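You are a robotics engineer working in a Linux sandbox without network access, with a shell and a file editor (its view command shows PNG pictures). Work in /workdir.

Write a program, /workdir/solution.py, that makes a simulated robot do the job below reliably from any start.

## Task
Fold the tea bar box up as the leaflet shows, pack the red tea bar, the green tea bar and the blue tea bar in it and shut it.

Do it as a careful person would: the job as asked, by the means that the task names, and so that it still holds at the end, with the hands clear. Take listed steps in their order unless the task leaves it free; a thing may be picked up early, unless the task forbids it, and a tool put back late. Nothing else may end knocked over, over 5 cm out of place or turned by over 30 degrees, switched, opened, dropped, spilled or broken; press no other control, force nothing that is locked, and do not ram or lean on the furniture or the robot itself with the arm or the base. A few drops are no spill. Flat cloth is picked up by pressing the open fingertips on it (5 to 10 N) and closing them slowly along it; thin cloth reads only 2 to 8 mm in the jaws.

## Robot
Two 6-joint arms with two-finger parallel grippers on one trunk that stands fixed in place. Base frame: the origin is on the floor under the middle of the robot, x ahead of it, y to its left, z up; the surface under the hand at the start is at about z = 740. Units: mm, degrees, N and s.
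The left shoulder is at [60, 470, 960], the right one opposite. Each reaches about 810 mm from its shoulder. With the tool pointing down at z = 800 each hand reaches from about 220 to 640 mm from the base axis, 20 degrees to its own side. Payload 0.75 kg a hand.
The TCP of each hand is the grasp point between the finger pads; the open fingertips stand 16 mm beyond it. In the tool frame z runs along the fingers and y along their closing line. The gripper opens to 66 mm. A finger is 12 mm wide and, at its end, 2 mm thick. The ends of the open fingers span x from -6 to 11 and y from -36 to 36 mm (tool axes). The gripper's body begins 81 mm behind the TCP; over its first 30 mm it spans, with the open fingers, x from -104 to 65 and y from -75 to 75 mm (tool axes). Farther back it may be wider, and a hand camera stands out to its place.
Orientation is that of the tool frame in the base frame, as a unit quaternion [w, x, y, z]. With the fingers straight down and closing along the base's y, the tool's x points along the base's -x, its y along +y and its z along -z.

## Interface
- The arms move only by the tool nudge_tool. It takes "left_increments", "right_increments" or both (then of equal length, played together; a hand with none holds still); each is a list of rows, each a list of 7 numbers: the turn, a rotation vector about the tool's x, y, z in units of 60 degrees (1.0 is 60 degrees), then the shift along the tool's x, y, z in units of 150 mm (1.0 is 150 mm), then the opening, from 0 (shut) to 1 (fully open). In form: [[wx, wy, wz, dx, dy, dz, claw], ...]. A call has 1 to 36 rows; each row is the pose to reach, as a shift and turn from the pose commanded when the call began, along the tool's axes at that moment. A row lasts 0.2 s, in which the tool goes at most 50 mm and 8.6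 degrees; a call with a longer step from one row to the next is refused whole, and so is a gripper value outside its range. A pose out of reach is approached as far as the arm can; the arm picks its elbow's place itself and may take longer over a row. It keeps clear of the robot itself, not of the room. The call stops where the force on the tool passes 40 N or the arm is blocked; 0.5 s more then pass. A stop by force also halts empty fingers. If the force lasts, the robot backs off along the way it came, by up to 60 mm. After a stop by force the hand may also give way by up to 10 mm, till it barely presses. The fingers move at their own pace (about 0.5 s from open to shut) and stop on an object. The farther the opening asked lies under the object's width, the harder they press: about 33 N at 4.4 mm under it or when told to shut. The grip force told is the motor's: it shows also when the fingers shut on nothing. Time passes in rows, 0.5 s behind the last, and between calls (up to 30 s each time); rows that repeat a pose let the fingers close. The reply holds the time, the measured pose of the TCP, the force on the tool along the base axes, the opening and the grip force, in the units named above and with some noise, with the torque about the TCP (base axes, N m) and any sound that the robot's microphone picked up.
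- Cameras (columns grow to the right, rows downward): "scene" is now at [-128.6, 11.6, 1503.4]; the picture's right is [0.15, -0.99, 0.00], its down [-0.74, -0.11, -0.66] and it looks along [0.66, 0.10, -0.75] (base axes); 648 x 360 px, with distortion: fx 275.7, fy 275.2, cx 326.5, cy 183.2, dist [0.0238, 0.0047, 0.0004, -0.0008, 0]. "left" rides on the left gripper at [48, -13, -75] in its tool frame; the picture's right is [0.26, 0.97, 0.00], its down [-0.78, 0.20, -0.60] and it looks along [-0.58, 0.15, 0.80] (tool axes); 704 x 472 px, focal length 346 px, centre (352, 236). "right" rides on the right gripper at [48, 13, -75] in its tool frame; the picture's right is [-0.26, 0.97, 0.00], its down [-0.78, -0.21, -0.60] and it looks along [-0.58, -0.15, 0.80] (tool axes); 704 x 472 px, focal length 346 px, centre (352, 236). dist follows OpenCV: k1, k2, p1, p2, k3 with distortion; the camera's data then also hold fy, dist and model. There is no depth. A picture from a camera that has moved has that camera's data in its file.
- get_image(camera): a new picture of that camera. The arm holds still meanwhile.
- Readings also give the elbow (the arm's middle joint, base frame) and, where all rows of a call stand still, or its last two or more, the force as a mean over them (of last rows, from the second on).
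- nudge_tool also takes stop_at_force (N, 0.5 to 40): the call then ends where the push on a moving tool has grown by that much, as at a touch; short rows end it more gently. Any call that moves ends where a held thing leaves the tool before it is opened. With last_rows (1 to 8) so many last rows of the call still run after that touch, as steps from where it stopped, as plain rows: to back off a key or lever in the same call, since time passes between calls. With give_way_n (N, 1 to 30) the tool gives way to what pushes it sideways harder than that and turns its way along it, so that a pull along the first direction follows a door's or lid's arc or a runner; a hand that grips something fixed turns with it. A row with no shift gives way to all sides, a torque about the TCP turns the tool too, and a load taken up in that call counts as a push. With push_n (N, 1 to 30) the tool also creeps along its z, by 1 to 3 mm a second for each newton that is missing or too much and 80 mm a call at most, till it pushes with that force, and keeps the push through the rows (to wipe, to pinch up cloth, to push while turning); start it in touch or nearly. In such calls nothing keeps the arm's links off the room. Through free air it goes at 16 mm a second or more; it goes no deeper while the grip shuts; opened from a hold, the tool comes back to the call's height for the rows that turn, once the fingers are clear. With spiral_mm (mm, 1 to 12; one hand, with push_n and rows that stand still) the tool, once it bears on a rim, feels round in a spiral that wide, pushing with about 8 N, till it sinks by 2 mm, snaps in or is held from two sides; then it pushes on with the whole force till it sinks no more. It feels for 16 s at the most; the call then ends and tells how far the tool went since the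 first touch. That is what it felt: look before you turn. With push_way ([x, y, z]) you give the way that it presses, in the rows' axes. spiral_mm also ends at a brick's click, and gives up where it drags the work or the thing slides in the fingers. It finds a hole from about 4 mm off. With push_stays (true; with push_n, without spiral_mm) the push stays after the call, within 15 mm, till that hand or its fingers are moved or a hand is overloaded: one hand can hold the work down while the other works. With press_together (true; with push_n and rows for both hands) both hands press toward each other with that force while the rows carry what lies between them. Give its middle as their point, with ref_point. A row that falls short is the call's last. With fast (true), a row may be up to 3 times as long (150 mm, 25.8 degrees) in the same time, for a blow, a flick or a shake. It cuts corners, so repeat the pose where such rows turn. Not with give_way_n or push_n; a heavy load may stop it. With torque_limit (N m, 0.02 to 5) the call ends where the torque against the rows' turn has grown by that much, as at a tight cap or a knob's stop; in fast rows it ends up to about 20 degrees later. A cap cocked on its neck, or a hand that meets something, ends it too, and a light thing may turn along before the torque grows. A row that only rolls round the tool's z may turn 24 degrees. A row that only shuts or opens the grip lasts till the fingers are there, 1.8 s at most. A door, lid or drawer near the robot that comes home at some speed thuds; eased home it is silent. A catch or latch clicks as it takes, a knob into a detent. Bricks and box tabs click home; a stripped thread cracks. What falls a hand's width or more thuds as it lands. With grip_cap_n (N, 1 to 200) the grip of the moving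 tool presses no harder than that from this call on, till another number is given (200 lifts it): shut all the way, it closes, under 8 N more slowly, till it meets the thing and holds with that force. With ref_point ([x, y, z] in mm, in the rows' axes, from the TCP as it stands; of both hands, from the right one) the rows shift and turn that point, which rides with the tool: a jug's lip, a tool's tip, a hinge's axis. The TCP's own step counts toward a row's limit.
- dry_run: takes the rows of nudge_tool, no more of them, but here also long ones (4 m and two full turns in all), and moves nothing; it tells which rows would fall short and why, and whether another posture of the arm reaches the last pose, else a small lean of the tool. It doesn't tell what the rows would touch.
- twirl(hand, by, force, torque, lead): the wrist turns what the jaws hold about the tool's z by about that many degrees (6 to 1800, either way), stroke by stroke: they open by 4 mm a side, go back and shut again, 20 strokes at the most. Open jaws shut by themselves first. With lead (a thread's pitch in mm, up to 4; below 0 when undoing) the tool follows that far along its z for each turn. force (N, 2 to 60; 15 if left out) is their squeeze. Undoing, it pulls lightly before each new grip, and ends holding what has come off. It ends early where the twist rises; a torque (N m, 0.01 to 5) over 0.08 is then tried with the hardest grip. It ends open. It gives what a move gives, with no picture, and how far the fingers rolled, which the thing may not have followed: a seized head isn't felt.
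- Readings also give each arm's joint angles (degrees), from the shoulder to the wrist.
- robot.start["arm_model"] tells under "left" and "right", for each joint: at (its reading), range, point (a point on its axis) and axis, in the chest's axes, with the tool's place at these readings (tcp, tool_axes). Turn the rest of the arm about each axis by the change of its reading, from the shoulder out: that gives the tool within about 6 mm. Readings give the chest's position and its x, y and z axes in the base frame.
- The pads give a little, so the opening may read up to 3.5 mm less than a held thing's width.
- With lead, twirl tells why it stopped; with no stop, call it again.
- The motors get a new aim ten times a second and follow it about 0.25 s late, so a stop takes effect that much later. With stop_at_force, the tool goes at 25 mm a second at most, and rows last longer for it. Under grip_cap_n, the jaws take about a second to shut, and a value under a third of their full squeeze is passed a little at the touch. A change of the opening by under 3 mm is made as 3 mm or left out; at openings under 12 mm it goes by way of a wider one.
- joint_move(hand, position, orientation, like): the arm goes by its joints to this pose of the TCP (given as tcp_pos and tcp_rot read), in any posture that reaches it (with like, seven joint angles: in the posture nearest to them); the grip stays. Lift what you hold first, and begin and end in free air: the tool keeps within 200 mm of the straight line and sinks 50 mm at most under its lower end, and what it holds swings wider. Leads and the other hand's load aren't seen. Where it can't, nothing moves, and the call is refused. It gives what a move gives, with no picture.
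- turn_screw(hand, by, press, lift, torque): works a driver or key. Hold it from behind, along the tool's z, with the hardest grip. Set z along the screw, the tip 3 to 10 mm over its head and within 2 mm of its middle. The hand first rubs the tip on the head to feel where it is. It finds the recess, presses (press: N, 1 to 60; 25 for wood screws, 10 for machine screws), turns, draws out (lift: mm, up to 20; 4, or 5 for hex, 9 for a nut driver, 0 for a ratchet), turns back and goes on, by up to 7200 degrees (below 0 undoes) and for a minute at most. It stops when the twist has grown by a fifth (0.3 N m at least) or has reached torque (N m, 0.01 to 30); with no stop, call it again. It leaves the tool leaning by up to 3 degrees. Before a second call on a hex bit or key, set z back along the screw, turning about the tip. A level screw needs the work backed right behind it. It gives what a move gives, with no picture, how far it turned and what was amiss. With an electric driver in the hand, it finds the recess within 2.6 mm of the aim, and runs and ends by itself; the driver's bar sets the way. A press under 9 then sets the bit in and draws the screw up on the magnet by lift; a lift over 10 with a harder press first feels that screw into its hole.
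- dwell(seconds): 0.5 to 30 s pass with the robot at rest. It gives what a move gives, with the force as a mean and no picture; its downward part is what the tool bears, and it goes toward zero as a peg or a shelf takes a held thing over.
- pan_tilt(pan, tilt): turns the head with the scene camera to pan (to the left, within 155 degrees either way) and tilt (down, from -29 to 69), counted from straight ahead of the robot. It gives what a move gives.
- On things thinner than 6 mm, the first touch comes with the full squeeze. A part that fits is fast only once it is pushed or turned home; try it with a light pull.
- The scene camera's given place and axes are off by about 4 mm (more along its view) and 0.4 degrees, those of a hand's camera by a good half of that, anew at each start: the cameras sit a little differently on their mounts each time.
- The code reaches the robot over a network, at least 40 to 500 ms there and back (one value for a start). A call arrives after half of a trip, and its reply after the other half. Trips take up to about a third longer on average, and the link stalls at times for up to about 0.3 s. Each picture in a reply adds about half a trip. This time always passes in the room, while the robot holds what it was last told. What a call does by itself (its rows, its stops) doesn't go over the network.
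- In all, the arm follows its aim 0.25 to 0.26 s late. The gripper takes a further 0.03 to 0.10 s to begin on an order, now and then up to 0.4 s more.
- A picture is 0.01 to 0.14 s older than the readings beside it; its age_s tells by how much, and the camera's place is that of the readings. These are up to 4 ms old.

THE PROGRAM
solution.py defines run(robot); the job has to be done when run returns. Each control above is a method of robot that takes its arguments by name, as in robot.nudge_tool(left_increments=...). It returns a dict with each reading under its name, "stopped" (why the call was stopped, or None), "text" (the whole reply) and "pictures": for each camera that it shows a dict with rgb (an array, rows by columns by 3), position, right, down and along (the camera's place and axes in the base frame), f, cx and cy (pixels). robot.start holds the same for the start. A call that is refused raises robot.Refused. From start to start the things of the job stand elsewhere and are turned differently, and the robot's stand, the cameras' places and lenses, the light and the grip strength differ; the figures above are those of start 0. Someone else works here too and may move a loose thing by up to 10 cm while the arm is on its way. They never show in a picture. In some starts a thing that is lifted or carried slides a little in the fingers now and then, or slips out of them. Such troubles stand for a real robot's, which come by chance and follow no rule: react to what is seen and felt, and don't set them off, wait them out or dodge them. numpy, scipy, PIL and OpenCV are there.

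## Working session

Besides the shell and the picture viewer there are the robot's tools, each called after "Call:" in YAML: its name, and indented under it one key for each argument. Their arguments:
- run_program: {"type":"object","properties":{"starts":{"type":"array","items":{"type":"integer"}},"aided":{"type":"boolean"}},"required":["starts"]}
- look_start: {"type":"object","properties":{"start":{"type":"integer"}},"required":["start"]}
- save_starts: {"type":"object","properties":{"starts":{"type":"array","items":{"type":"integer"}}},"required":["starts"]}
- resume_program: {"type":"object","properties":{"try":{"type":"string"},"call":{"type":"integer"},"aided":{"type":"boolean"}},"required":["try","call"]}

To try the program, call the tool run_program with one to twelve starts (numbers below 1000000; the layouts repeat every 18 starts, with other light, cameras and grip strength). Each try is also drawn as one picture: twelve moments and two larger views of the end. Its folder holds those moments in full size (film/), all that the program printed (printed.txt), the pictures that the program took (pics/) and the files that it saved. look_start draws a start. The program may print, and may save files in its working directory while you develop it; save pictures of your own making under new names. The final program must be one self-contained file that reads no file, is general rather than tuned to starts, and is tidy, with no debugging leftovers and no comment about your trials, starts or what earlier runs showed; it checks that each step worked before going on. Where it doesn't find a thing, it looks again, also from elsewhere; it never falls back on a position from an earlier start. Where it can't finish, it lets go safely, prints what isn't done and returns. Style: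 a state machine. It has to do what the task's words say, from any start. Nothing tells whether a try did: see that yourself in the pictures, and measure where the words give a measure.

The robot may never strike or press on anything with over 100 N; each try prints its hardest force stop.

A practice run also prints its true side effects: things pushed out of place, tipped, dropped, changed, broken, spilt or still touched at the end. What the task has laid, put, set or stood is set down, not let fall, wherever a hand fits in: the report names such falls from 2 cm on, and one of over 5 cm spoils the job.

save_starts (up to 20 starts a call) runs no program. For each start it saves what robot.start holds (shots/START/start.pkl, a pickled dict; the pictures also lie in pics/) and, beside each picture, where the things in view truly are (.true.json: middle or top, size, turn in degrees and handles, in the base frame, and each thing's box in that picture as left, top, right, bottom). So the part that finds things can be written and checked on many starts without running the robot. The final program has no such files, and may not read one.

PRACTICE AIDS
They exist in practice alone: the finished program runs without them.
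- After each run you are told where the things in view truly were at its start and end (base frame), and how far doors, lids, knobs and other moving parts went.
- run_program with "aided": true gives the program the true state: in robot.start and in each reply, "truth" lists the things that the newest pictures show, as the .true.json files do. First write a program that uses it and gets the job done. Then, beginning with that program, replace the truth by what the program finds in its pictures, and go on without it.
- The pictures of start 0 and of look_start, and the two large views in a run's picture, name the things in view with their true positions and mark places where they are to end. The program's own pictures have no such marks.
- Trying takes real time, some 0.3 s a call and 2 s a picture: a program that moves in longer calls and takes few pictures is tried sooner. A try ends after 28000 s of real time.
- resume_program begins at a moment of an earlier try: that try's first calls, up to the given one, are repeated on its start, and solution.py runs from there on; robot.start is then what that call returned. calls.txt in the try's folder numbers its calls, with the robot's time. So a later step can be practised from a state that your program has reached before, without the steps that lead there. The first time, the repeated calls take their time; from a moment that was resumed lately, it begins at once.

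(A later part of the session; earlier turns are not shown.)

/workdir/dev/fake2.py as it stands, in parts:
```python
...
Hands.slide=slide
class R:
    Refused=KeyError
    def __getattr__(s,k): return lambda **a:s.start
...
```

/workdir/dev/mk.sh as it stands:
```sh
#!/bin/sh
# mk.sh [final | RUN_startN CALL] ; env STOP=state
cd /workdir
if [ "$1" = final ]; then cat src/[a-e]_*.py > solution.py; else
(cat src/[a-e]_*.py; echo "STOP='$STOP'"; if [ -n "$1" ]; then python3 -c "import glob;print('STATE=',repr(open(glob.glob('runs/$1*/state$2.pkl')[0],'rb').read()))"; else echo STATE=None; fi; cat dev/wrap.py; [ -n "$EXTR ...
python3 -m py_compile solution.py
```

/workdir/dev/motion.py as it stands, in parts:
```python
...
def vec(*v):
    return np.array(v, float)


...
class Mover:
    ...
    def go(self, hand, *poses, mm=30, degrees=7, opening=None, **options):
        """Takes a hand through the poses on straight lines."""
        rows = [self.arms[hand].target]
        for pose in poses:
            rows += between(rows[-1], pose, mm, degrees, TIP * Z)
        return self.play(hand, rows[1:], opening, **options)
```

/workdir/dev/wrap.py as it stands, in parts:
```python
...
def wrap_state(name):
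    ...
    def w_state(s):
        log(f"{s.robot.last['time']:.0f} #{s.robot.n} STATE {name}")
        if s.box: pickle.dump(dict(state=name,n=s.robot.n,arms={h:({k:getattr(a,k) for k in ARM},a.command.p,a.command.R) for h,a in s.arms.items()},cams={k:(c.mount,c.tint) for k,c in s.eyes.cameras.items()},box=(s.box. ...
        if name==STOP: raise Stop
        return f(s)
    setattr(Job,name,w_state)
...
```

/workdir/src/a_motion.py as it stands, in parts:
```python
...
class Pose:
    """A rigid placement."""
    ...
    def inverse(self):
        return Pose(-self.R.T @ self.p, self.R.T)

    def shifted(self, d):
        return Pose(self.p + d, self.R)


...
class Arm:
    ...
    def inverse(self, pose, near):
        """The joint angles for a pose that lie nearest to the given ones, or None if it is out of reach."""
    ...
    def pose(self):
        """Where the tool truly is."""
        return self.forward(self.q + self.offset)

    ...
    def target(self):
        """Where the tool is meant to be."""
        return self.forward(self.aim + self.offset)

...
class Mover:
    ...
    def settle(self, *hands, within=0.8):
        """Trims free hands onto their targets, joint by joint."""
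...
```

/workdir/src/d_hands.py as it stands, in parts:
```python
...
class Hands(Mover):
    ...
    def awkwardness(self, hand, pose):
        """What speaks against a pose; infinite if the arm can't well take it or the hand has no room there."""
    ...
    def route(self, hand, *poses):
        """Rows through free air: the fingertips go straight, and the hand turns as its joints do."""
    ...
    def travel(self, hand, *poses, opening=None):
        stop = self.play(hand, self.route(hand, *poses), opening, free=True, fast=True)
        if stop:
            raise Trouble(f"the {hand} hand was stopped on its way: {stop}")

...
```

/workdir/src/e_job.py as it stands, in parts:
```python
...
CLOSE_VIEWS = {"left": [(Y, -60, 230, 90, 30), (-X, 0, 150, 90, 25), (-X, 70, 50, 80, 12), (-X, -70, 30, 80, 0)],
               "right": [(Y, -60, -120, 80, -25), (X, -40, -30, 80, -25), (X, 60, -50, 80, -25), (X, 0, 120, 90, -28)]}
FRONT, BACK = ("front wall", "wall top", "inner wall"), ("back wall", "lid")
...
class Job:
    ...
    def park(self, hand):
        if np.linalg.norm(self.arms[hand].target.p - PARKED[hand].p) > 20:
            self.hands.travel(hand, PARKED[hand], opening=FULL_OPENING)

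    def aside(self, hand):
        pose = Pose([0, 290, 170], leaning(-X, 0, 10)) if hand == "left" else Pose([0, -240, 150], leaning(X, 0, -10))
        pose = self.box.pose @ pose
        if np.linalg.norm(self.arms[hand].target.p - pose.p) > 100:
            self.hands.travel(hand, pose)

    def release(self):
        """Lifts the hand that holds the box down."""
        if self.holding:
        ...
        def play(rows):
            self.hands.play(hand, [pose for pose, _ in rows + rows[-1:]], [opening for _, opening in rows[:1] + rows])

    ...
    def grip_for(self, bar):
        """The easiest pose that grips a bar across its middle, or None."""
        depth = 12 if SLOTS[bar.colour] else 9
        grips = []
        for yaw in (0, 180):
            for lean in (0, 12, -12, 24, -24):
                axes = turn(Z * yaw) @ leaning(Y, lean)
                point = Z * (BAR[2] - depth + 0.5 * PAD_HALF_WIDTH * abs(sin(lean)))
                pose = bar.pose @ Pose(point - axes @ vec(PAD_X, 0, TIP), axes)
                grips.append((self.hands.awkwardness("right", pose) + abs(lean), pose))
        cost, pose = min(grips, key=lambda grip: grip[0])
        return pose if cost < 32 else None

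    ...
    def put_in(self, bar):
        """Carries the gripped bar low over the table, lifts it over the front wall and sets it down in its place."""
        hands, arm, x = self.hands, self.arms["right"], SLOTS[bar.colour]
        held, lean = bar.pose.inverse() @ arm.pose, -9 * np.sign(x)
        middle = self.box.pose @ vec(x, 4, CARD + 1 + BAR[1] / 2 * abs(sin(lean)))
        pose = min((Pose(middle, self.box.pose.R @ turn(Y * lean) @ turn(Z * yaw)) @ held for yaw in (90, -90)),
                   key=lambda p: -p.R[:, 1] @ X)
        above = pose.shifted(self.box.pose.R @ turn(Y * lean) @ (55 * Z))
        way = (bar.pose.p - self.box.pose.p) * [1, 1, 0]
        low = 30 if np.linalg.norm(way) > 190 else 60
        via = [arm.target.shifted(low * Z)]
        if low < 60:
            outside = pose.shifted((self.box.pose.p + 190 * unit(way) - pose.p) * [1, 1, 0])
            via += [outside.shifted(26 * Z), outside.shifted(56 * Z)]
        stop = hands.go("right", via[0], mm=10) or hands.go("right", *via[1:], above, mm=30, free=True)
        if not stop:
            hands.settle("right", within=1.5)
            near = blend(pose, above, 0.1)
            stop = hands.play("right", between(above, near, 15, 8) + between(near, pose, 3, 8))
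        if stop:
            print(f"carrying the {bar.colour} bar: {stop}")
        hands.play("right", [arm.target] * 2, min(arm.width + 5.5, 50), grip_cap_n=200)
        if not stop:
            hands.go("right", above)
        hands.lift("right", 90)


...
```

```bash
cd /workdir; sed -i 's/(X, 0, 120, 90, -28)/(X, -20, 60, 80, -28)/' src/e_job.py; time (python3 dev/fake2.py all 0 1 2 3 4 5 6 7 8 > /tmp/f1.txt 2>&1 & python3 dev/fake2.py all 9 10 11 12 13 14 15 16 17 > /tmp/f2.txt 2>&1; wait); cat /tmp/f1.txt /tmp/f2.txt | cut -c1-260 | head -120
```

```text
== 0 pack: the right hand can't reach [ 561. -160.  796.]
pack: the right hand can't reach [ 561. -160.  796.]
pack: the right hand can't reach [ 561. -160.  796.]
pack: the right hand can't reach [ 561. -160.  796.]
pack: the right hand can't reach [ 561. -160.  796.]
Not done: pack and what follows.
 room 700.0 [210, 1583] card[400.  58.]>[378.  52.] card[378.  52.]>[378. -50.]
     front_wall/roll_front/follow {'hands': 14, 'box': 2}
     front_wall/roll_front {'hands': 17, 'box': 2}
     flap/fold_up {'hands': 17}
     back_wall/raise_back/follow {'box': 8}
     back_wall/raise_back {'box': 2}
== 1 The box is folded, packed and shut.
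 room 588.0 [209, 1638] red[ 267. -215.]>[ 292. -244.] blue[ 485. -170.]>[ 404. -244.] (gap 18) card[388. 113.]>[378.  52.] card[378.  52.]>[378. -50.]
     front_wall/roll_front/follow {'hands': 14, 'box': 2}
     front_wall/roll_front {'hands': 17, 'box': 2}
     flap/fold_up {'hands': 17}
     back_wall/raise_back/follow {'box': 8}
     back_wall/raise_back {'box': 2}
     shut/tuck_lid/approach {'tips': 2}
     shut/tuck_lid {'box': 1}
== 2 The box is folded, packed and shut.
 room 648.0 [214, 1677] red[ 337. -179.]>[ 340. -244.] blue[ 455. -183.]>[ 460. -244.] card[389.  95.]>[378.  52.] card[378.  52.]>[378. -50.] green[ 648. -231.]>[ 572. -284.]
     front_wall/roll_front/follow {'hands': 14, 'box': 2}
     front_wall/roll_front {'hands': 17, 'box': 2}
     flap/fold_up {'hands': 17}
     back_wall/raise_back/follow {'box': 8}
     back_wall/raise_back {'box': 2}
     shut/tuck_lid/approach {'tips': 2}
     shut/tuck_lid {'box': 1}
== 3 The box is folded, packed and shut.
 room 584.0 [214, 1690] green[571. -37.]>[ 556. -252.] blue[ 445. -132.]>[ 444. -252.] red[ 296. -107.]>[ 300. -236.] card[415.  97.]>[378.  52.] card[378.  52.]>[378. -50.]
     front_wall/roll_front/follow {'hands': 14, 'box': 2}
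     front_wall/roll_front {'hands': 17, 'box': 2}
     flap/fold_up {'hands': 17}
     back_wall/raise_back/follow {'box': 8}
     back_wall/raise_back {'box': 2}
     shut/tuck_lid/approach {'tips': 2}
     shut/tuck_lid {'box': 1}
== 4 The box is folded, packed and shut.
 room 560.0 [209, 1628] blue[ 518. -218.]>[ 516. -244.] card[404.  11.]>[378.  52.] card[378.  52.]>[378. -50.] green[597. -99.]>[ 604. -444.] (gap 22)
     front_wall/roll_front/follow {'hands': 14, 'box': 2}
     front_wall/roll_front {'hands': 17, 'box': 2}
     flap/fold_up {'hands': 17}
     back_wall/raise_back/follow {'box': 8}
     back_wall/raise_back {'box': 2}
     shut/tuck_lid/approach {'tips': 2}
     shut/tuck_lid {'box': 1}
== 5 The box is folded, packed and shut.
 room 604.0 [199, 1565] card[411.  59.]>[378.  52.] card[378.  52.]>[378. -50.]
     front_wall/roll_front/follow {'hands': 14, 'box': 2}
     front_wall/roll_front {'hands': 17, 'box': 2}
     flap/fold_up {'hands': 17}
     back_wall/raise_back/follow {'box': 8}
     back_wall/raise_back {'box': 2}
     shut/tuck_lid/approach {'tips': 2}
     shut/tuck_lid {'box': 1}
== 6 The box is folded, packed and shut.
 room 560.0 [209, 1616] red[ 287. -192.]>[ 380. -244.] blue[ 442. -125.]>[ 500. -236.] card[389.  88.]>[378.  52.] card[378.  52.]>[378. -50.]
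     front_wall/roll_front/follow {'hands': 14, 'box': 2}
     front_wall/roll_front {'hands': 17, 'box': 2}
     flap/fold_up {'hands': 17}
     back_wall/raise_back/follow {'box': 8}
     back_wall/raise_back {'box': 2}
     shut/tuck_lid/approach {'tips': 2}
     shut/tuck_lid {'box': 1}
== 7 The box is folded, packed and shut.
 room 540.0 [209, 1643] red[ 394. -139.]>[ 340. -228.] blue[ 543. -140.]>[ 572. -308.] card[277.  56.]>[378.  52.] card[378.  52.]>[378. -50.]
     front_wall/roll_front/follow {'hands': 14, 'box': 2}
     front_wall/roll_front {'hands': 17, 'box': 2}
     flap/fold_up {'hands': 17}
     back_wall/raise_back/follow {'box': 8}
     back_wall/raise_back {'box': 2}
     shut/tuck_lid/approach {'tips': 2}
     shut/tuck_lid {'box': 1}
== 8 place_blank: the right hand can't reach [522.  -4. 890.]
place_blank: the right hand can't reach [522.  -4. 890.]
place_blank: the right hand can't reach [522.  -4. 890.]
place_blank: the right hand can't reach [522.  -4. 890.]
place_blank: the right hand can't reach [522.  -4. 890.]
Not done: place_blank and what follows.
 room 692.0 [28, 202] red[298. -79.]>[ 300. -236.] green[396. -75.]>[ 404. -292.]
== 9 The box is folded, packed and shut.
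 room 620.0 [214, 1685] green[ 435. -117.]>[ 436. -244.] red[278. -90.]>[ 300. -236.] blue[ 584. -169.]>[ 556. -252.] card[405. 156.]>[378.  52.] card[378.  52.]>[378. -50.]
     front_wall/roll_front/follow {'hands': 14, 'box': 2}
     front_wall/roll_front {'hands': 17, 'box': 2}
     flap/fold_up {'hands': 17}
     back_wall/raise_back/follow {'box': 8}
     back_wall/raise_back {'box': 2}
     shut/tuck_lid/approach {'tips': 2}
     shut/tuck_lid {'box': 1}
== 10 The box is folded, packed and shut.
 room 620.0 [214, 1677] blue[ 450. -177.]>[ 452. -244.] red[ 336. -201.]>[ 340. -244.] card[414. 146.]>[378.  52.] card[378.  52.]>[378. -50.] green[ 610. -121.]>[ 572. -284.]
     front_wall/roll_front/follow {'hands': 14, 'box': 2}
     front_wall/roll_front {'hands': 17, 'box': 2}
     flap/fold_up {'hands': 17}
     back_wall/raise_back/follow {'box': 8}
     back_wall/raise_back {'box': 2}
     shut/tuck_lid/approach {'tips': 2}
     shut/tuck_lid {'box': 1}
== 11 The box is folded, packed and shut.
 room 700.0 [214, 1687] green[ 429. -189.]>[ 428. -244.] red[316. -96.]>[ 316. -252.] card[436. 105.]>[378.  52.] card[378.  52.]>[378. -50.] blue[ 632. -119.]>[ 548. -236.]
     front_wall/roll_front/follow {'hands': 14, 'box': 2}
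     front_wall/roll_front {'hands': 17, 'box': 2}
     flap/fold_up {'hands': 17}
     back_wall/raise_back/follow {'box': 8}
     back_wall/raise_back {'box': 2}
     shut/tuck_lid/approach {'tips': 2}
     shut/tuck_lid {'box': 1}
== 12 The box is folded, packed and shut.
 room 568.0 [209, 1635] blue[ 487. -205.]>[ 500. -252.] red[ 232. -123.]>[ 372. -420.] (gap 5) card[347. 116.]>[378.  52.] card[378.  52.]>[378. -50.]
     front_wall/roll_front/follow {'hands': 14, 'box': 2}
     front_wall/roll_front {'hands': 17, 'box': 2}
     flap/fold_up {'hands': 17}
     back_wall/raise_back/follow {'box': 8}
     back_wall/raise_back {'box': 2}
     shut/tuck_lid/approach {'tips': 2}
     shut/tuck_lid {'box': 1}
== 13 The box is folded, packed and shut.
 room 504.0 [239, 1827] blue[ 488. -203.]>[ 492. -244.] green[ 337. -198.]>[ 292. -244.] (gap 2) card[267.  55.]>[350.  52.] card[350.  52.]>[378.  52.] card[378.  52.]>[350.  52.] card[350.  52.]>[378.  52.] card[378.  52.]>[364. -50.]
real	1m19.285s
user	2m25.496s
sys	0m2.044s
```

```bash
cd /workdir; grep -v -E "roll_front|flap/fold_up|raise_back|tuck_lid" /tmp/f2.txt | cut -c1-300 | tail -22; cat dev/e3.py | sed -n 1,289p | cut -c1-220 | grep -n -E "def (tuck|shut|lift_lid|back|raise|roll|front|side|wing|flap|pick|pack|rake)" 
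```

```text
 room 620.0 [214, 1685] green[ 435. -117.]>[ 436. -244.] red[278. -90.]>[ 300. -236.] blue[ 584. -169.]>[ 556. -252.] card[405. 156.]>[378.  52.] card[378.  52.]>[378. -50.]
== 10 The box is folded, packed and shut.
 room 620.0 [214, 1677] blue[ 450. -177.]>[ 452. -244.] red[ 336. -201.]>[ 340. -244.] card[414. 146.]>[378.  52.] card[378.  52.]>[378. -50.] green[ 610. -121.]>[ 572. -284.]
== 11 The box is folded, packed and shut.
 room 700.0 [214, 1687] green[ 429. -189.]>[ 428. -244.] red[316. -96.]>[ 316. -252.] card[436. 105.]>[378.  52.] card[378.  52.]>[378. -50.] blue[ 632. -119.]>[ 548. -236.]
== 12 The box is folded, packed and shut.
 room 568.0 [209, 1635] blue[ 487. -205.]>[ 500. -252.] red[ 232. -123.]>[ 372. -420.] (gap 5) card[347. 116.]>[378.  52.] card[378.  52.]>[378. -50.]
== 13 The box is folded, packed and shut.
 room 504.0 [239, 1827] blue[ 488. -203.]>[ 492. -244.] green[ 337. -198.]>[ 292. -244.] (gap 2) card[267.  55.]>[350.  52.] card[350.  52.]>[378.  52.] card[378.  52.]>[350.  52.] card[350.  52.]>[378.  52.] card[378.  52.]>[364. -50.]
== 14 The box is folded, packed and shut.
 room 640.0 [214, 1680] red[ 329. -138.]>[ 332. -220.] green[ 535. -184.]>[ 532. -244.] blue[506. -79.]>[ 428. -292.] card[354. 104.]>[378.  52.] card[378.  52.]>[378. -50.]
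== 15 The box is folded, packed and shut.
 room 620.0 [214, 1664] blue[504. -83.]>[ 572. -284.] green[ 454. -193.]>[ 452. -252.] red[337. -61.]>[ 340. -244.] card[292. 172.]>[378.  52.] card[378.  52.]>[378. -50.]
== 16 The box is folded, packed and shut.
 room 592.0 [214, 1677] red[289. -91.]>[ 292. -236.] green[ 456. -191.]>[ 460. -244.] blue[ 571. -163.]>[ 580. -316.] card[370. 164.]>[378.  52.] card[378.  52.]>[378. -50.]
== 17 pack: the right hand can't reach [572. -89. 796.]
pack: the right hand can't reach [572. -89. 796.]
pack: the right hand can't reach [572. -89. 796.]
pack: the right hand can't reach [572. -89. 796.]
pack: the right hand can't reach [572. -89. 796.]
Not done: pack and what follows.
 room 572.0 [220, 1672] green[ 474. -131.]>[ 476. -244.] red[378. -71.]>[ 380. -244.] card[327. 184.]>[378.  52.] card[378.  52.]>[378. -50.]
139:    def sides(s):
152:    def front(s):
154:    def roll(s,closing=Y,along=-47,tilt=-38):
197:    def flap(s): s.arc('flap',0,Y,37,120,19,-5,tilt1=-20)
198:    def lift_lid(s,total=62):
211:    def back_wall(s):
252:    def pack(s,X_=(-47,47,0)):
267:    def shut(s,tilt=-45,low=30):
275:    def tuck(s,tilt=-45,low=30):
```

```bash
cd /workdir; python3 - <<'E'
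import re
p='src/e_job.py'; s=open(p).read()
s=s.replace('''        pose = self.box.pose @ pose
        if np.linalg.norm(self.arms[hand].target.p - pose.p) > 100:
            self.hands.travel(hand, pose)
''','''        pose = self.box.pose @ pose
        if self.hands.awkwardness(hand, pose) == np.inf:
            self.park(hand)
        elif np.linalg.norm(self.arms[hand].target.p - pose.p) > 100:
            self.hands.travel(hand, pose)
''')
s=s.replace('''                grips.append((self.hands.awkwardness("right", pose) + abs(lean), pose))
''','''                cost = max(self.hands.awkwardness("right", pose.shifted(height * Z)) for height in (0, 80))
                grips.append((cost + abs(lean), pose))
''')
open(p,'w').write(s)
p='dev/wrap.py'; s=open(p).read()
s=s.replace("        if name==STOP: raise Stop\n","        if name==STOP or s.failures[name]>=MAXFAIL: raise Stop\n")
open(p,'w').write(s)
p='dev/mk.sh'; s=open(p).read()
s=s.replace('''echo "STOP='$STOP'";''','''echo "STOP='$STOP'; MAXFAIL=${MAXFAIL:-9}";''')
open(p,'w').write(s)
E
(python3 dev/fake2.py all 0 8 4 > /tmp/f1.txt 2>&1 & python3 dev/fake2.py all 17 2 11 > /tmp/f2.txt 2>&1; wait); cat /tmp/f1.txt /tmp/f2.txt | grep -v -E "roll_front|flap/fold_up|raise_back|tuck_lid" | cut -c1-300; grep -h -i click runs/*/log.txt | head -3; STOP=front_ears MAXFAIL=2 dev/mk.sh
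```

```text
== 0 pack: the right hand can't reach [ 561. -160.  796.]
pack: the right hand can't reach [ 561. -160.  796.]
pack: the right hand can't reach [ 561. -160.  796.]
pack: the right hand can't reach [ 561. -160.  796.]
pack: the right hand can't reach [ 561. -160.  796.]
Not done: pack and what follows.
 room 700.0 [210, 1583] card[400.  58.]>[378.  52.] card[378.  52.]>[378. -50.]
== 8 The box is folded, packed and shut.
 room 692.0 [208, 1638] red[298. -79.]>[ 300. -236.] green[396. -75.]>[ 404. -292.] card[472. 231.]>[378.  52.] card[378.  52.]>[378. -50.]
== 4 The box is folded, packed and shut.
 room 560.0 [209, 1628] blue[ 518. -218.]>[ 516. -244.] card[404.  11.]>[378.  52.] card[378.  52.]>[378. -50.] green[597. -99.]>[ 604. -444.] (gap 22)
== 17 pack: the right hand can't reach [572. -89. 796.]
pack: the right hand can't reach [572. -89. 796.]
pack: the right hand can't reach [572. -89. 796.]
pack: the right hand can't reach [572. -89. 796.]
pack: the right hand can't reach [572. -89. 796.]
Not done: pack and what follows.
 room 572.0 [220, 1672] green[ 474. -131.]>[ 476. -244.] red[378. -71.]>[ 380. -244.] card[327. 184.]>[378.  52.] card[378.  52.]>[378. -50.]
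== 2 The box is folded, packed and shut.
 room 648.0 [214, 1677] red[ 337. -179.]>[ 340. -244.] blue[ 455. -183.]>[ 460. -244.] card[389.  95.]>[378.  52.] card[378.  52.]>[378. -50.] green[ 648. -231.]>[ 572. -284.]
== 11 The box is folded, packed and shut.
 room 700.0 [214, 1687] green[ 429. -189.]>[ 428. -244.] red[316. -96.]>[ 316. -252.] card[436. 105.]>[378.  52.] card[378.  52.]>[378. -50.] blue[ 632. -119.]>[ 548. -236.]
351 #202 down 10: FW=90.0 WT=79.8 IW=100.7 NS=90 NFE=90 NBE=92 FS=90 FBE=94 | box [ 0.2 -0.6  1. ] yaw 0 | r tip [-44.6 -67.5   2.4] e [-1.1 -0.4 -2.8] F [0.  1.1 9.5] w 9.5  heard: click, click
     ['heard: click, click'] 6.7
```

```bash
cd /workdir; sed 's/^class R:/import traceback\n_st=Arm.steps\ndef st(s,*a,**k):\n    try: return _st(s,*a,**k)\n    except Trouble:\n        print(where(), s.aim, [ (p.p, s.inverse(p,s.aim)) for p in a[0]][:8]); sys.exit()\nArm.steps=st\nclass R:/' dev/fake2.py > /tmp/fk.py; python3 /tmp/fk.py all 0;  python3 /tmp/fk.py all 17
```

```text
== 0 pack/put/put_in [27. 52. 62. -7. 43. 16.] [(array([ 622., -199.,  796.]), array([ 28.,  52.,  62., -11.,  44.,  26.])), (array([ 616., -196.,  796.]), array([ 30.,  52.,  62., -15.,  46.,  37.])), (array([ 610., -192.,  796.]), array([ 31.,  52.,  61., -19.,  48.,  46.])), (array([ 605., -188.,  796.]), array([ 33.,  53.,  60., -21.,  52.,  55.])), (array([ 599., -185.,  796.]), array([ 34.,  54.,  58., -23.,  55.,  63.])), (array([ 593., -181.,  796.]), array([ 35.,  55.,  55., -24.,  59.,  70.])), (array([ 588., -177.,  796.]), array([ 36.,  57.,  52., -25.,  64.,  77.])), (array([ 582., -174.,  796.]), array([ 37.,  58.,  48., -25.,  68.,  83.]))]
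== 17 pack/put/put_in [36. 56. 54. -2. 46.  4.] [(array([582., -93., 796.]), array([37., 56., 54., -6., 47., 14.])), (array([580., -92., 796.]), array([ 38.,  56.,  53., -10.,  48.,  24.])), (array([578., -92., 796.]), array([ 39.,  57.,  52., -14.,  51.,  34.])), (array([577., -91., 796.]), array([ 40.,  58.,  49., -17.,  54.,  42.])), (array([576., -91., 796.]), array([ 41.,  60.,  46., -19.,  58.,  50.])), (array([574., -90., 796.]), array([ 42.,  62.,  42., -21.,  62.,  58.])), (array([573., -89., 796.]), array([ 43.,  65.,  36., -22.,  67.,  64.])), (array([572., -89., 796.]), None)]
```

```bash
cd /workdir; python3 - <<'E'
p='src/e_job.py'; s=open(p).read()
a=s.index('        way = (bar.pose.p - self.box.pose.p) * [1, 1, 0]'); b=s.index('        if not stop:\n            hands.settle("right", within=1.5)')
s=s[:a]+'''        gate = pose.shifted(self.box.pose.R @ vec(-x, -160, 0))
        height = 30 if (self.box.pose.inverse() @ bar.corners)[:, 1].max() < -90 else 58
        lifted = arm.target.shifted(height * Z)
        stop = hands.go("right", lifted, mm=10) \\
            or hands.go("right", Pose([*gate.p[:2], lifted.p[2]], lifted.R)) \\
            or hands.play("right", hands.route("right", gate.shifted(26 * Z))) \\
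            or hands.go("right", gate.shifted(56 * Z), above, free=True)
'''+s[b:]
open(p,'w').write(s)
E
(python3 dev/fake2.py all 0 5 > /tmp/f1.txt 2>&1 & python3 dev/fake2.py all 17 9 > /tmp/f2.txt 2>&1; wait); cat /tmp/f1.txt /tmp/f2.txt | grep -v -E "roll_front|flap/fold_up|raise_back|tuck_lid" | cut -c1-300; STOP=front_ears MAXFAIL=2 dev/mk.sh
```

```text
== 0 pack: the right hand can't reach [378. -42. 825.]
pack: the right hand can't reach [378. -42. 825.]
pack: the right hand can't reach [378. -42. 825.]
pack: the right hand can't reach [378. -42. 825.]
pack: the right hand can't reach [378. -42. 825.]
Not done: pack and what follows.
 room 700.0 [224, 1725] card[400.  58.]>[378.  52.] card[378.  52.]>[378. -50.]
== 5 The box is folded, packed and shut.
 room 604.0 [210, 1623] card[411.  59.]>[378.  52.] card[378.  52.]>[378. -50.] blue[ 623. -276.]>[ 572. -284.]
== 17 pack: the right hand can't reach [378. -42. 825.]
pack: the right hand can't reach [378. -42. 825.]
pack: the right hand can't reach [378. -42. 825.]
pack: the right hand can't reach [378. -42. 825.]
pack: the right hand can't reach [378. -42. 825.]
Not done: pack and what follows.
 room 572.0 [234, 1819] green[ 474. -131.]>[ 476. -244.] red[378. -71.]>[ 380. -244.] card[327. 184.]>[378.  52.] card[378.  52.]>[378. -50.]
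== 9 The box is folded, packed and shut.
 room 620.0 [220, 1705] green[ 435. -117.]>[ 436. -244.] red[278. -90.]>[ 300. -236.] blue[ 584. -169.]>[ 556. -252.] card[405. 156.]>[378.  52.] card[378.  52.]>[378. -50.]
```

Call:
run_program:
  starts: [1,8,13,5]
  aided: true

```text
start 1: the program crashed; ended at 5 s after 4 calls; force stops 0; side effects: none; picture: runs/057_start1/film.png
truly, at the start (base frame, mm): tea bar box middle [388.0, 113.0, 741.0], turned 14.0 degrees; tea bar middle [267.0, -215.0, 749.0], turned -123.0 degrees; tea bar box inside top [388.0, 114.0, 743.0], turned 14.0 degrees; tea bar middle [510.0, -282.0, 749.0], turned 6.0 degrees; tea bar middle [485.0, -170.0, 749.0], turned 144.0 degrees; tea bar box left side middle [282.0, 86.0, 741.0], turned to 0.0 degrees (shut 90.0, open 0.0); tea bar box back wall middle [366.0, 204.0, 741.0], turned to -0.0 degrees (shut 90.0, open 0.0); tea bar box left back ear middle [260.0, 177.0, 741.0], turned to 0.0 degrees (shut 90.0, open 0.0); tea bar box front wall middle [411.0, 21.0, 741.0], turned to -0.0 degrees (shut 90.0, open 0.0); tea bar box left front ear middle [306.0, -7.0, 741.0], turned to -0.0 degrees (shut 90.0, open 0.0); tea bar box wall top middle [418.0, -4.0, 741.0], turned to -0.0 degrees (shut 90.0, open 0.0); tea bar box right side middle [494.0, 139.0, 741.0], turned to 0.0 degrees (shut 90.0, open 0.0); tea bar box inner wall middle [424.0, -28.0, 741.0], turned to 0.0 degrees (shut 90.0, open 0.0); tea bar box right back ear middle [471.0, 230.0, 741.0], turned to 0.0 degrees (shut 90.0, open 0.0); tea bar box lid middle [344.0, 291.0, 741.0], turned to -0.0 degrees (shut 90.0, open 0.0); tea bar box left lid wing middle [247.0, 269.0, 741.0], turned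 to 0.0 degrees (shut 90.0, open 0.0)
truly, at the end (base frame, mm): tea bar box middle [388.0, 113.0, 741.0], turned 14.0 degrees; tea bar middle [267.0, -215.0, 749.0], turned -123.0 degrees; tea bar box inside top [388.0, 114.0, 743.0], turned 14.0 degrees; tea bar middle [510.0, -282.0, 749.0], turned 6.0 degrees; tea bar middle [485.0, -170.0, 749.0], turned 144.0 degrees; tea bar box lid flap middle [323.0, 373.0, 741.0], turned to 0.0 degrees (shut 90.0, open 0.0); tea bar box lid middle [344.0, 291.0, 741.0], turned to -0.0 degrees (shut 90.0, open 0.0); tea bar box left lid wing middle [247.0, 269.0, 741.0], turned to 0.0 degrees (shut 90.0, open 0.0); tea bar box right lid wing middle [439.0, 317.0, 741.0], turned to 0.0 degrees (shut 90.0, open 0.0); tea bar box back wall middle [366.0, 204.0, 741.0], turned to -0.0 degrees (shut 90.0, open 0.0); tea bar box left back ear middle [260.0, 177.0, 741.0], turned to 0.0 degrees (shut 90.0, open 0.0); tea bar box right back ear middle [471.0, 230.0, 741.0], turned to 0.0 degrees (shut 90.0, open 0.0); tea bar box left side middle [282.0, 86.0, 741.0], turned to 0.0 degrees (shut 90.0, open 0.0); tea bar box left front ear middle [306.0, -7.0, 741.0], turned to -0.0 degrees (shut 90.0, open 0.0); tea bar box right side middle [494.0, 139.0, 741.0], turned to 0.0 degrees (shut 90.0, open 0.0); tea bar box inner wall middle [424.0, -28.0, 741.0], turned to 0.0 degrees (shut 90.0, open 0.0)
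truly, parts that move: tea bar box left side turns from 90 (shut) to 0 (open) degrees: 0 at the start, 0 to 0 on the way, 0 at the end; tea bar box back wall turns from 90 (shut) to 0 (open) degrees: -0 at the start, -0 to -0 on the way, -0 at the end; tea bar box left back ear turns from 90 (shut) to 0 (open) degrees: 0 at the start, 0 to 0 on the way, 0 at the end; tea bar box front wall turns from 90 (shut) to 0 (open) degrees: -0 at the start, -0 to -0 on the way, -0 at the end; tea bar box left front ear turns from 90 (shut) to 0 (open) degrees: -0 at the start, -0 to -0 on the way, -0 at the end; tea bar box wall top turns from 90 (shut) to 0 (open) degrees: -0 at the start, -0 to -0 on the way, -0 at the end; tea bar box right side turns from 90 (shut) to 0 (open) degrees: 0 at the start, 0 to 0 on the way, 0 at the end; tea bar box inner wall turns from 90 (shut) to 0 (open) degrees: 0 at the start, 0 to 0 on the way, 0 at the end
Traceback (most recent call last):
  File "solution.py", line 1685, in run
    log(f"{s.robot.last['time']:.0f} #{s.robot.n} END")
           ~~~~~~~~~~~~^^^^^^^^
KeyError: 'time'

start 8: the program crashed; ended at 5 s after 4 calls; force stops 0; side effects: none; picture: runs/057_start8/film.png
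truly, at the start (base frame, mm): tea bar box middle [472.0, 231.0, 741.0], turned 12.0 degrees; tea bar middle [298.0, -79.0, 749.0], turned 153.0 degrees; tea bar box inside top [472.0, 233.0, 743.0], turned 12.0 degrees; tea bar middle [396.0, -75.0, 749.0], turned 69.0 degrees; tea bar middle [509.0, -235.0, 749.0], turned -148.0 degrees; tea bar box left front ear middle [385.0, 114.0, 741.0], turned to -0.0 degrees (shut 90.0, open 0.0); tea bar box left side middle [365.0, 209.0, 741.0], turned to 0.0 degrees (shut 90.0, open 0.0); tea bar box inner wall middle [502.0, 89.0, 741.0], turned to 0.0 degrees (shut 90.0, open 0.0); tea bar box wall top middle [497.0, 114.0, 741.0], turned to -0.0 degrees (shut 90.0, open 0.0); tea bar box left back ear middle [346.0, 301.0, 741.0], turned to 0.0 degrees (shut 90.0, open 0.0); tea bar box front wall middle [491.0, 139.0, 741.0], turned to -0.0 degrees (shut 90.0, open 0.0); tea bar box back wall middle [453.0, 324.0, 741.0], turned to -0.0 degrees (shut 90.0, open 0.0); tea bar box left lid wing middle [337.0, 393.0, 741.0], turned to 0.0 degrees (shut 90.0, open 0.0); tea bar box right side middle [579.0, 254.0, 741.0], turned to 0.0 degrees (shut 90.0, open 0.0); tea bar box right front ear middle [598.0, 159.0, 741.0], turned to -0.0 degrees (shut 90.0, open 0.0); tea bar box lid middle [434.0, 411.0, 741.0], turned to 0.0 degrees (shut 90.0, open 0.0)
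truly, at the end (base frame, mm): tea bar box middle [472.0, 231.0, 741.0], turned 12.0 degrees; tea bar middle [298.0, -79.0, 749.0], turned 153.0 degrees; tea bar box inside top [472.0, 233.0, 743.0], turned 12.0 degrees; tea bar middle [396.0, -75.0, 749.0], turned 69.0 degrees; tea bar middle [509.0, -235.0, 749.0], turned -148.0 degrees; tea bar box left lid wing middle [337.0, 393.0, 741.0], turned to 0.0 degrees (shut 90.0, open 0.0); tea bar box left back ear middle [346.0, 301.0, 741.0], turned to 0.0 degrees (shut 90.0, open 0.0); tea bar box lid middle [434.0, 411.0, 741.0], turned to 0.0 degrees (shut 90.0, open 0.0); tea bar box lid flap middle [417.0, 493.0, 741.0], turned to 0.0 degrees (shut 90.0, open 0.0); tea bar box back wall middle [453.0, 324.0, 741.0], turned to -0.0 degrees (shut 90.0, open 0.0); tea bar box left side middle [365.0, 209.0, 741.0], turned to 0.0 degrees (shut 90.0, open 0.0); tea bar box right lid wing middle [531.0, 434.0, 741.0], turned to 0.0 degrees (shut 90.0, open 0.0); tea bar box right back ear middle [559.0, 345.0, 741.0], turned to 0.0 degrees (shut 90.0, open 0.0); tea bar box left front ear middle [385.0, 114.0, 741.0], turned to -0.0 degrees (shut 90.0, open 0.0); tea bar box right side middle [579.0, 254.0, 741.0], turned to 0.0 degrees (shut 90.0, open 0.0); tea bar box front wall middle [491.0, 139.0, 741.0], turned to -0.0 degrees (shut 90.0, open 0.0)
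truly, parts that move: tea bar box left front ear turns from 90 (shut) to 0 (open) degrees: -0 at the start, -0 to -0 on the way, -0 at the end; tea bar box left side turns from 90 (shut) to 0 (open) degrees: 0 at the start, 0 to 0 on the way, 0 at the end; tea bar box inner wall turns from 90 (shut) to 0 (open) degrees: 0 at the start, 0 to 0 on the way, 0 at the end; tea bar box wall top turns from 90 (shut) to 0 (open) degrees: -0 at the start, -0 to -0 on the way, -0 at the end; tea bar box left back ear turns from 90 (shut) to 0 (open) degrees: 0 at the start, 0 to 0 on the way, 0 at the end; tea bar box front wall turns from 90 (shut) to 0 (open) degrees: -0 at the start, -0 to -0 on the way, -0 at the end; tea bar box back wall turns from 90 (shut) to 0 (open) degrees: -0 at the start, -0 to -0 on the way, -0 at the end; tea bar box left lid wing turns from 90 (shut) to 0 (open) degrees: 0 at the start, 0 to 0 on the way, 0 at the end
Traceback (most recent call last):
  File "solution.py", line 1685, in run
    log(f"{s.robot.last['time']:.0f} #{s.robot.n} END")
           ~~~~~~~~~~~~^^^^^^^^
KeyError: 'time'

start 13: the program crashed; ended at 7 s after 4 calls; force stops 0; side effects: none; picture: runs/057_start13/film.png
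truly, at the start (base frame, mm): tea bar box middle [267.0, 55.0, 741.0], turned 34.0 degrees; tea bar middle [339.0, -284.0, 749.0], turned 172.0 degrees; tea bar box inside top [266.0, 57.0, 743.0], turned 34.0 degrees; tea bar middle [337.0, -198.0, 749.0], turned -144.0 degrees; tea bar middle [488.0, -203.0, 749.0], turned 143.0 degrees; tea bar box right front ear middle [411.0, 35.0, 741.0], turned to -0.0 degrees (shut 90.0, open 0.0); tea bar box right side middle [358.0, 116.0, 741.0], turned to 0.0 degrees (shut 90.0, open 0.0); tea bar box front wall middle [319.0, -23.0, 741.0], turned to -0.0 degrees (shut 90.0, open 0.0); tea bar box wall top middle [334.0, -45.0, 741.0], turned to -0.0 degrees (shut 90.0, open 0.0); tea bar box inner wall middle [348.0, -66.0, 741.0], turned to 0.0 degrees (shut 90.0, open 0.0); tea bar box right back ear middle [306.0, 194.0, 741.0], turned to 0.0 degrees (shut 90.0, open 0.0); tea bar box back wall middle [215.0, 134.0, 741.0], turned to -0.0 degrees (shut 90.0, open 0.0); tea bar box left front ear middle [230.0, -86.0, 741.0], turned to -0.0 degrees (shut 90.0, open 0.0); leaflet middle [616.0, 200.0, 873.0], turned -97.0 degrees; tea bar box right lid wing middle [246.0, 265.0, 741.0], turned to 0.0 degrees (shut 90.0, open 0.0); tea bar box lid middle [165.0, 208.0, 741.0], turned to -0.0 degrees (shut 90.0, open 0.0)
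truly, at the end (base frame, mm): tea bar box middle [267.0, 55.0, 741.0], turned 34.0 degrees; tea bar middle [339.0, -284.0, 749.0], turned 172.0 degrees; tea bar box inside top [266.0, 57.0, 743.0], turned 34.0 degrees; tea bar middle [337.0, -198.0, 749.0], turned -144.0 degrees; tea bar middle [488.0, -203.0, 749.0], turned 143.0 degrees; tea bar box right lid wing middle [246.0, 265.0, 741.0], turned to 0.0 degrees (shut 90.0, open 0.0); tea bar box right back ear middle [306.0, 194.0, 741.0], turned to 0.0 degrees (shut 90.0, open 0.0); tea bar box lid middle [165.0, 208.0, 741.0], turned to -0.0 degrees (shut 90.0, open 0.0); tea bar box left front ear middle [230.0, -86.0, 741.0], turned to -0.0 degrees (shut 90.0, open 0.0); tea bar box back wall middle [215.0, 134.0, 741.0], turned to -0.0 degrees (shut 90.0, open 0.0); tea bar box inner wall middle [348.0, -66.0, 741.0], turned to 0.0 degrees (shut 90.0, open 0.0); tea bar box right side middle [358.0, 116.0, 741.0], turned to 0.0 degrees (shut 90.0, open 0.0); tea bar box wall top middle [334.0, -45.0, 741.0], turned to -0.0 degrees (shut 90.0, open 0.0); tea bar box front wall middle [319.0, -23.0, 741.0], turned to -0.0 degrees (shut 90.0, open 0.0); leaflet middle [616.0, 200.0, 873.0], turned -97.0 degrees
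truly, parts that move: tea bar box right front ear turns from 90 (shut) to 0 (open) degrees: -0 at the start, -0 to -0 on the way, -0 at the end; tea bar box right side turns from 90 (shut) to 0 (open) degrees: 0 at the start, 0 to 0 on the way, 0 at the end; tea bar box front wall turns from 90 (shut) to 0 (open) degrees: -0 at the start, -0 to -0 on the way, -0 at the end; tea bar box wall top turns from 90 (shut) to 0 (open) degrees: -0 at the start, -0 to -0 on the way, -0 at the end; tea bar box inner wall turns from 90 (shut) to 0 (open) degrees: 0 at the start, 0 to 0 on the way, 0 at the end; tea bar box right back ear turns from 90 (shut) to 0 (open) degrees: 0 at the start, 0 to 0 on the way, 0 at the end; tea bar box back wall turns from 90 (shut) to 0 (open) degrees: -0 at the start, -0 to -0 on the way, -0 at the end; tea bar box left front ear turns from 90 (shut) to 0 (open) degrees: -0 at the start, -0 to -0 on the way, -0 at the end
Traceback (most recent call last):
  File "solution.py", line 1685, in run
    log(f"{s.robot.last['time']:.0f} #{s.robot.n} END")
           ~~~~~~~~~~~~^^^^^^^^
KeyError: 'time'

start 5: the program crashed; ended at 6 s after 4 calls; force stops 0; side effects: none; picture: runs/057_start5/film.png
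truly, at the start (base frame, mm): tea bar box middle [411.0, 59.0, 741.0], turned 30.0 degrees; tea bar middle [351.0, -287.0, 749.0], turned 29.0 degrees; tea bar box inside top [410.0, 61.0, 743.0], turned 30.0 degrees; tea bar middle [475.0, -225.0, 749.0], turned -150.0 degrees; tea bar middle [623.0, -276.0, 749.0], turned -62.0 degrees; tea bar box left side middle [316.0, 5.0, 741.0], turned to 0.0 degrees (shut 90.0, open 0.0); tea bar box back wall middle [364.0, 141.0, 741.0], turned to -0.0 degrees (shut 90.0, open 0.0); tea bar box left back ear middle [269.0, 86.0, 741.0], turned to 0.0 degrees (shut 90.0, open 0.0); tea bar box front wall middle [457.0, -23.0, 741.0], turned to -0.0 degrees (shut 90.0, open 0.0); tea bar box left front ear middle [364.0, -79.0, 741.0], turned to -0.0 degrees (shut 90.0, open 0.0); tea bar box lid middle [319.0, 218.0, 741.0], turned to -0.0 degrees (shut 90.0, open 0.0); tea bar box wall top middle [470.0, -45.0, 741.0], turned to -0.0 degrees (shut 90.0, open 0.0); tea bar box left lid wing middle [232.0, 171.0, 741.0], turned to 0.0 degrees (shut 90.0, open 0.0); tea bar box right side middle [505.0, 113.0, 741.0], turned to 0.0 degrees (shut 90.0, open 0.0); tea bar box right back ear middle [458.0, 195.0, 741.0], turned to 0.0 degrees (shut 90.0, open 0.0); tea bar box inner wall middle [483.0, -67.0, 741.0], turned to 0.0 degrees (shut 90.0, open 0.0)
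truly, at the end (base frame, mm): tea bar box middle [411.0, 59.0, 741.0], turned 30.0 degrees; tea bar middle [351.0, -287.0, 749.0], turned 29.0 degrees; tea bar box inside top [410.0, 61.0, 743.0], turned 30.0 degrees; tea bar middle [475.0, -225.0, 749.0], turned -150.0 degrees; tea bar middle [623.0, -276.0, 749.0], turned -62.0 degrees; tea bar box lid flap middle [277.0, 291.0, 741.0], turned to 0.0 degrees (shut 90.0, open 0.0); tea bar box right lid wing middle [404.0, 270.0, 741.0], turned to 0.0 degrees (shut 90.0, open 0.0); tea bar box lid middle [319.0, 218.0, 741.0], turned to -0.0 degrees (shut 90.0, open 0.0); tea bar box left lid wing middle [232.0, 171.0, 741.0], turned to 0.0 degrees (shut 90.0, open 0.0); tea bar box left front ear middle [364.0, -79.0, 741.0], turned to -0.0 degrees (shut 90.0, open 0.0); tea bar box right back ear middle [458.0, 195.0, 741.0], turned to 0.0 degrees (shut 90.0, open 0.0); tea bar box back wall middle [364.0, 141.0, 741.0], turned to -0.0 degrees (shut 90.0, open 0.0); tea bar box left back ear middle [269.0, 86.0, 741.0], turned to 0.0 degrees (shut 90.0, open 0.0); tea bar box inner wall middle [483.0, -67.0, 741.0], turned to 0.0 degrees (shut 90.0, open 0.0); tea bar box wall top middle [470.0, -45.0, 741.0], turned to -0.0 degrees (shut 90.0, open 0.0); tea bar box left side middle [316.0, 5.0, 741.0], turned to 0.0 degrees (shut 90.0, open 0.0)
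truly, parts that move: tea bar box left side turns from 90 (shut) to 0 (open) degrees: 0 at the start, 0 to 0 on the way, 0 at the end; tea bar box back wall turns from 90 (shut) to 0 (open) degrees: -0 at the start, -0 to -0 on the way, -0 at the end; tea bar box left back ear turns from 90 (shut) to 0 (open) degrees: 0 at the start, 0 to 0 on the way, 0 at the end; tea bar box front wall turns from 90 (shut) to 0 (open) degrees: -0 at the start, -0 to -0 on the way, -0 at the end; tea bar box left front ear turns from 90 (shut) to 0 (open) degrees: -0 at the start, -0 to -0 on the way, -0 at the end; tea bar box lid turns from 90 (shut) to 0 (open) degrees: -0 at the start, -0 to -0 on the way, -0 at the end; tea bar box wall top turns from 90 (shut) to 0 (open) degrees: -0 at the start, -0 to -0 on the way, -0 at the end; tea bar box left lid wing turns from 90 (shut) to 0 (open) degrees: 0 at the start, 0 to 0 on the way, 0 at the end
Traceback (most recent call last):
  File "solution.py", line 1685, in run
    log(f"{s.robot.last['time']:.0f} #{s.robot.n} END")
           ~~~~~~~~~~~~^^^^^^^^
KeyError: 'time'
```

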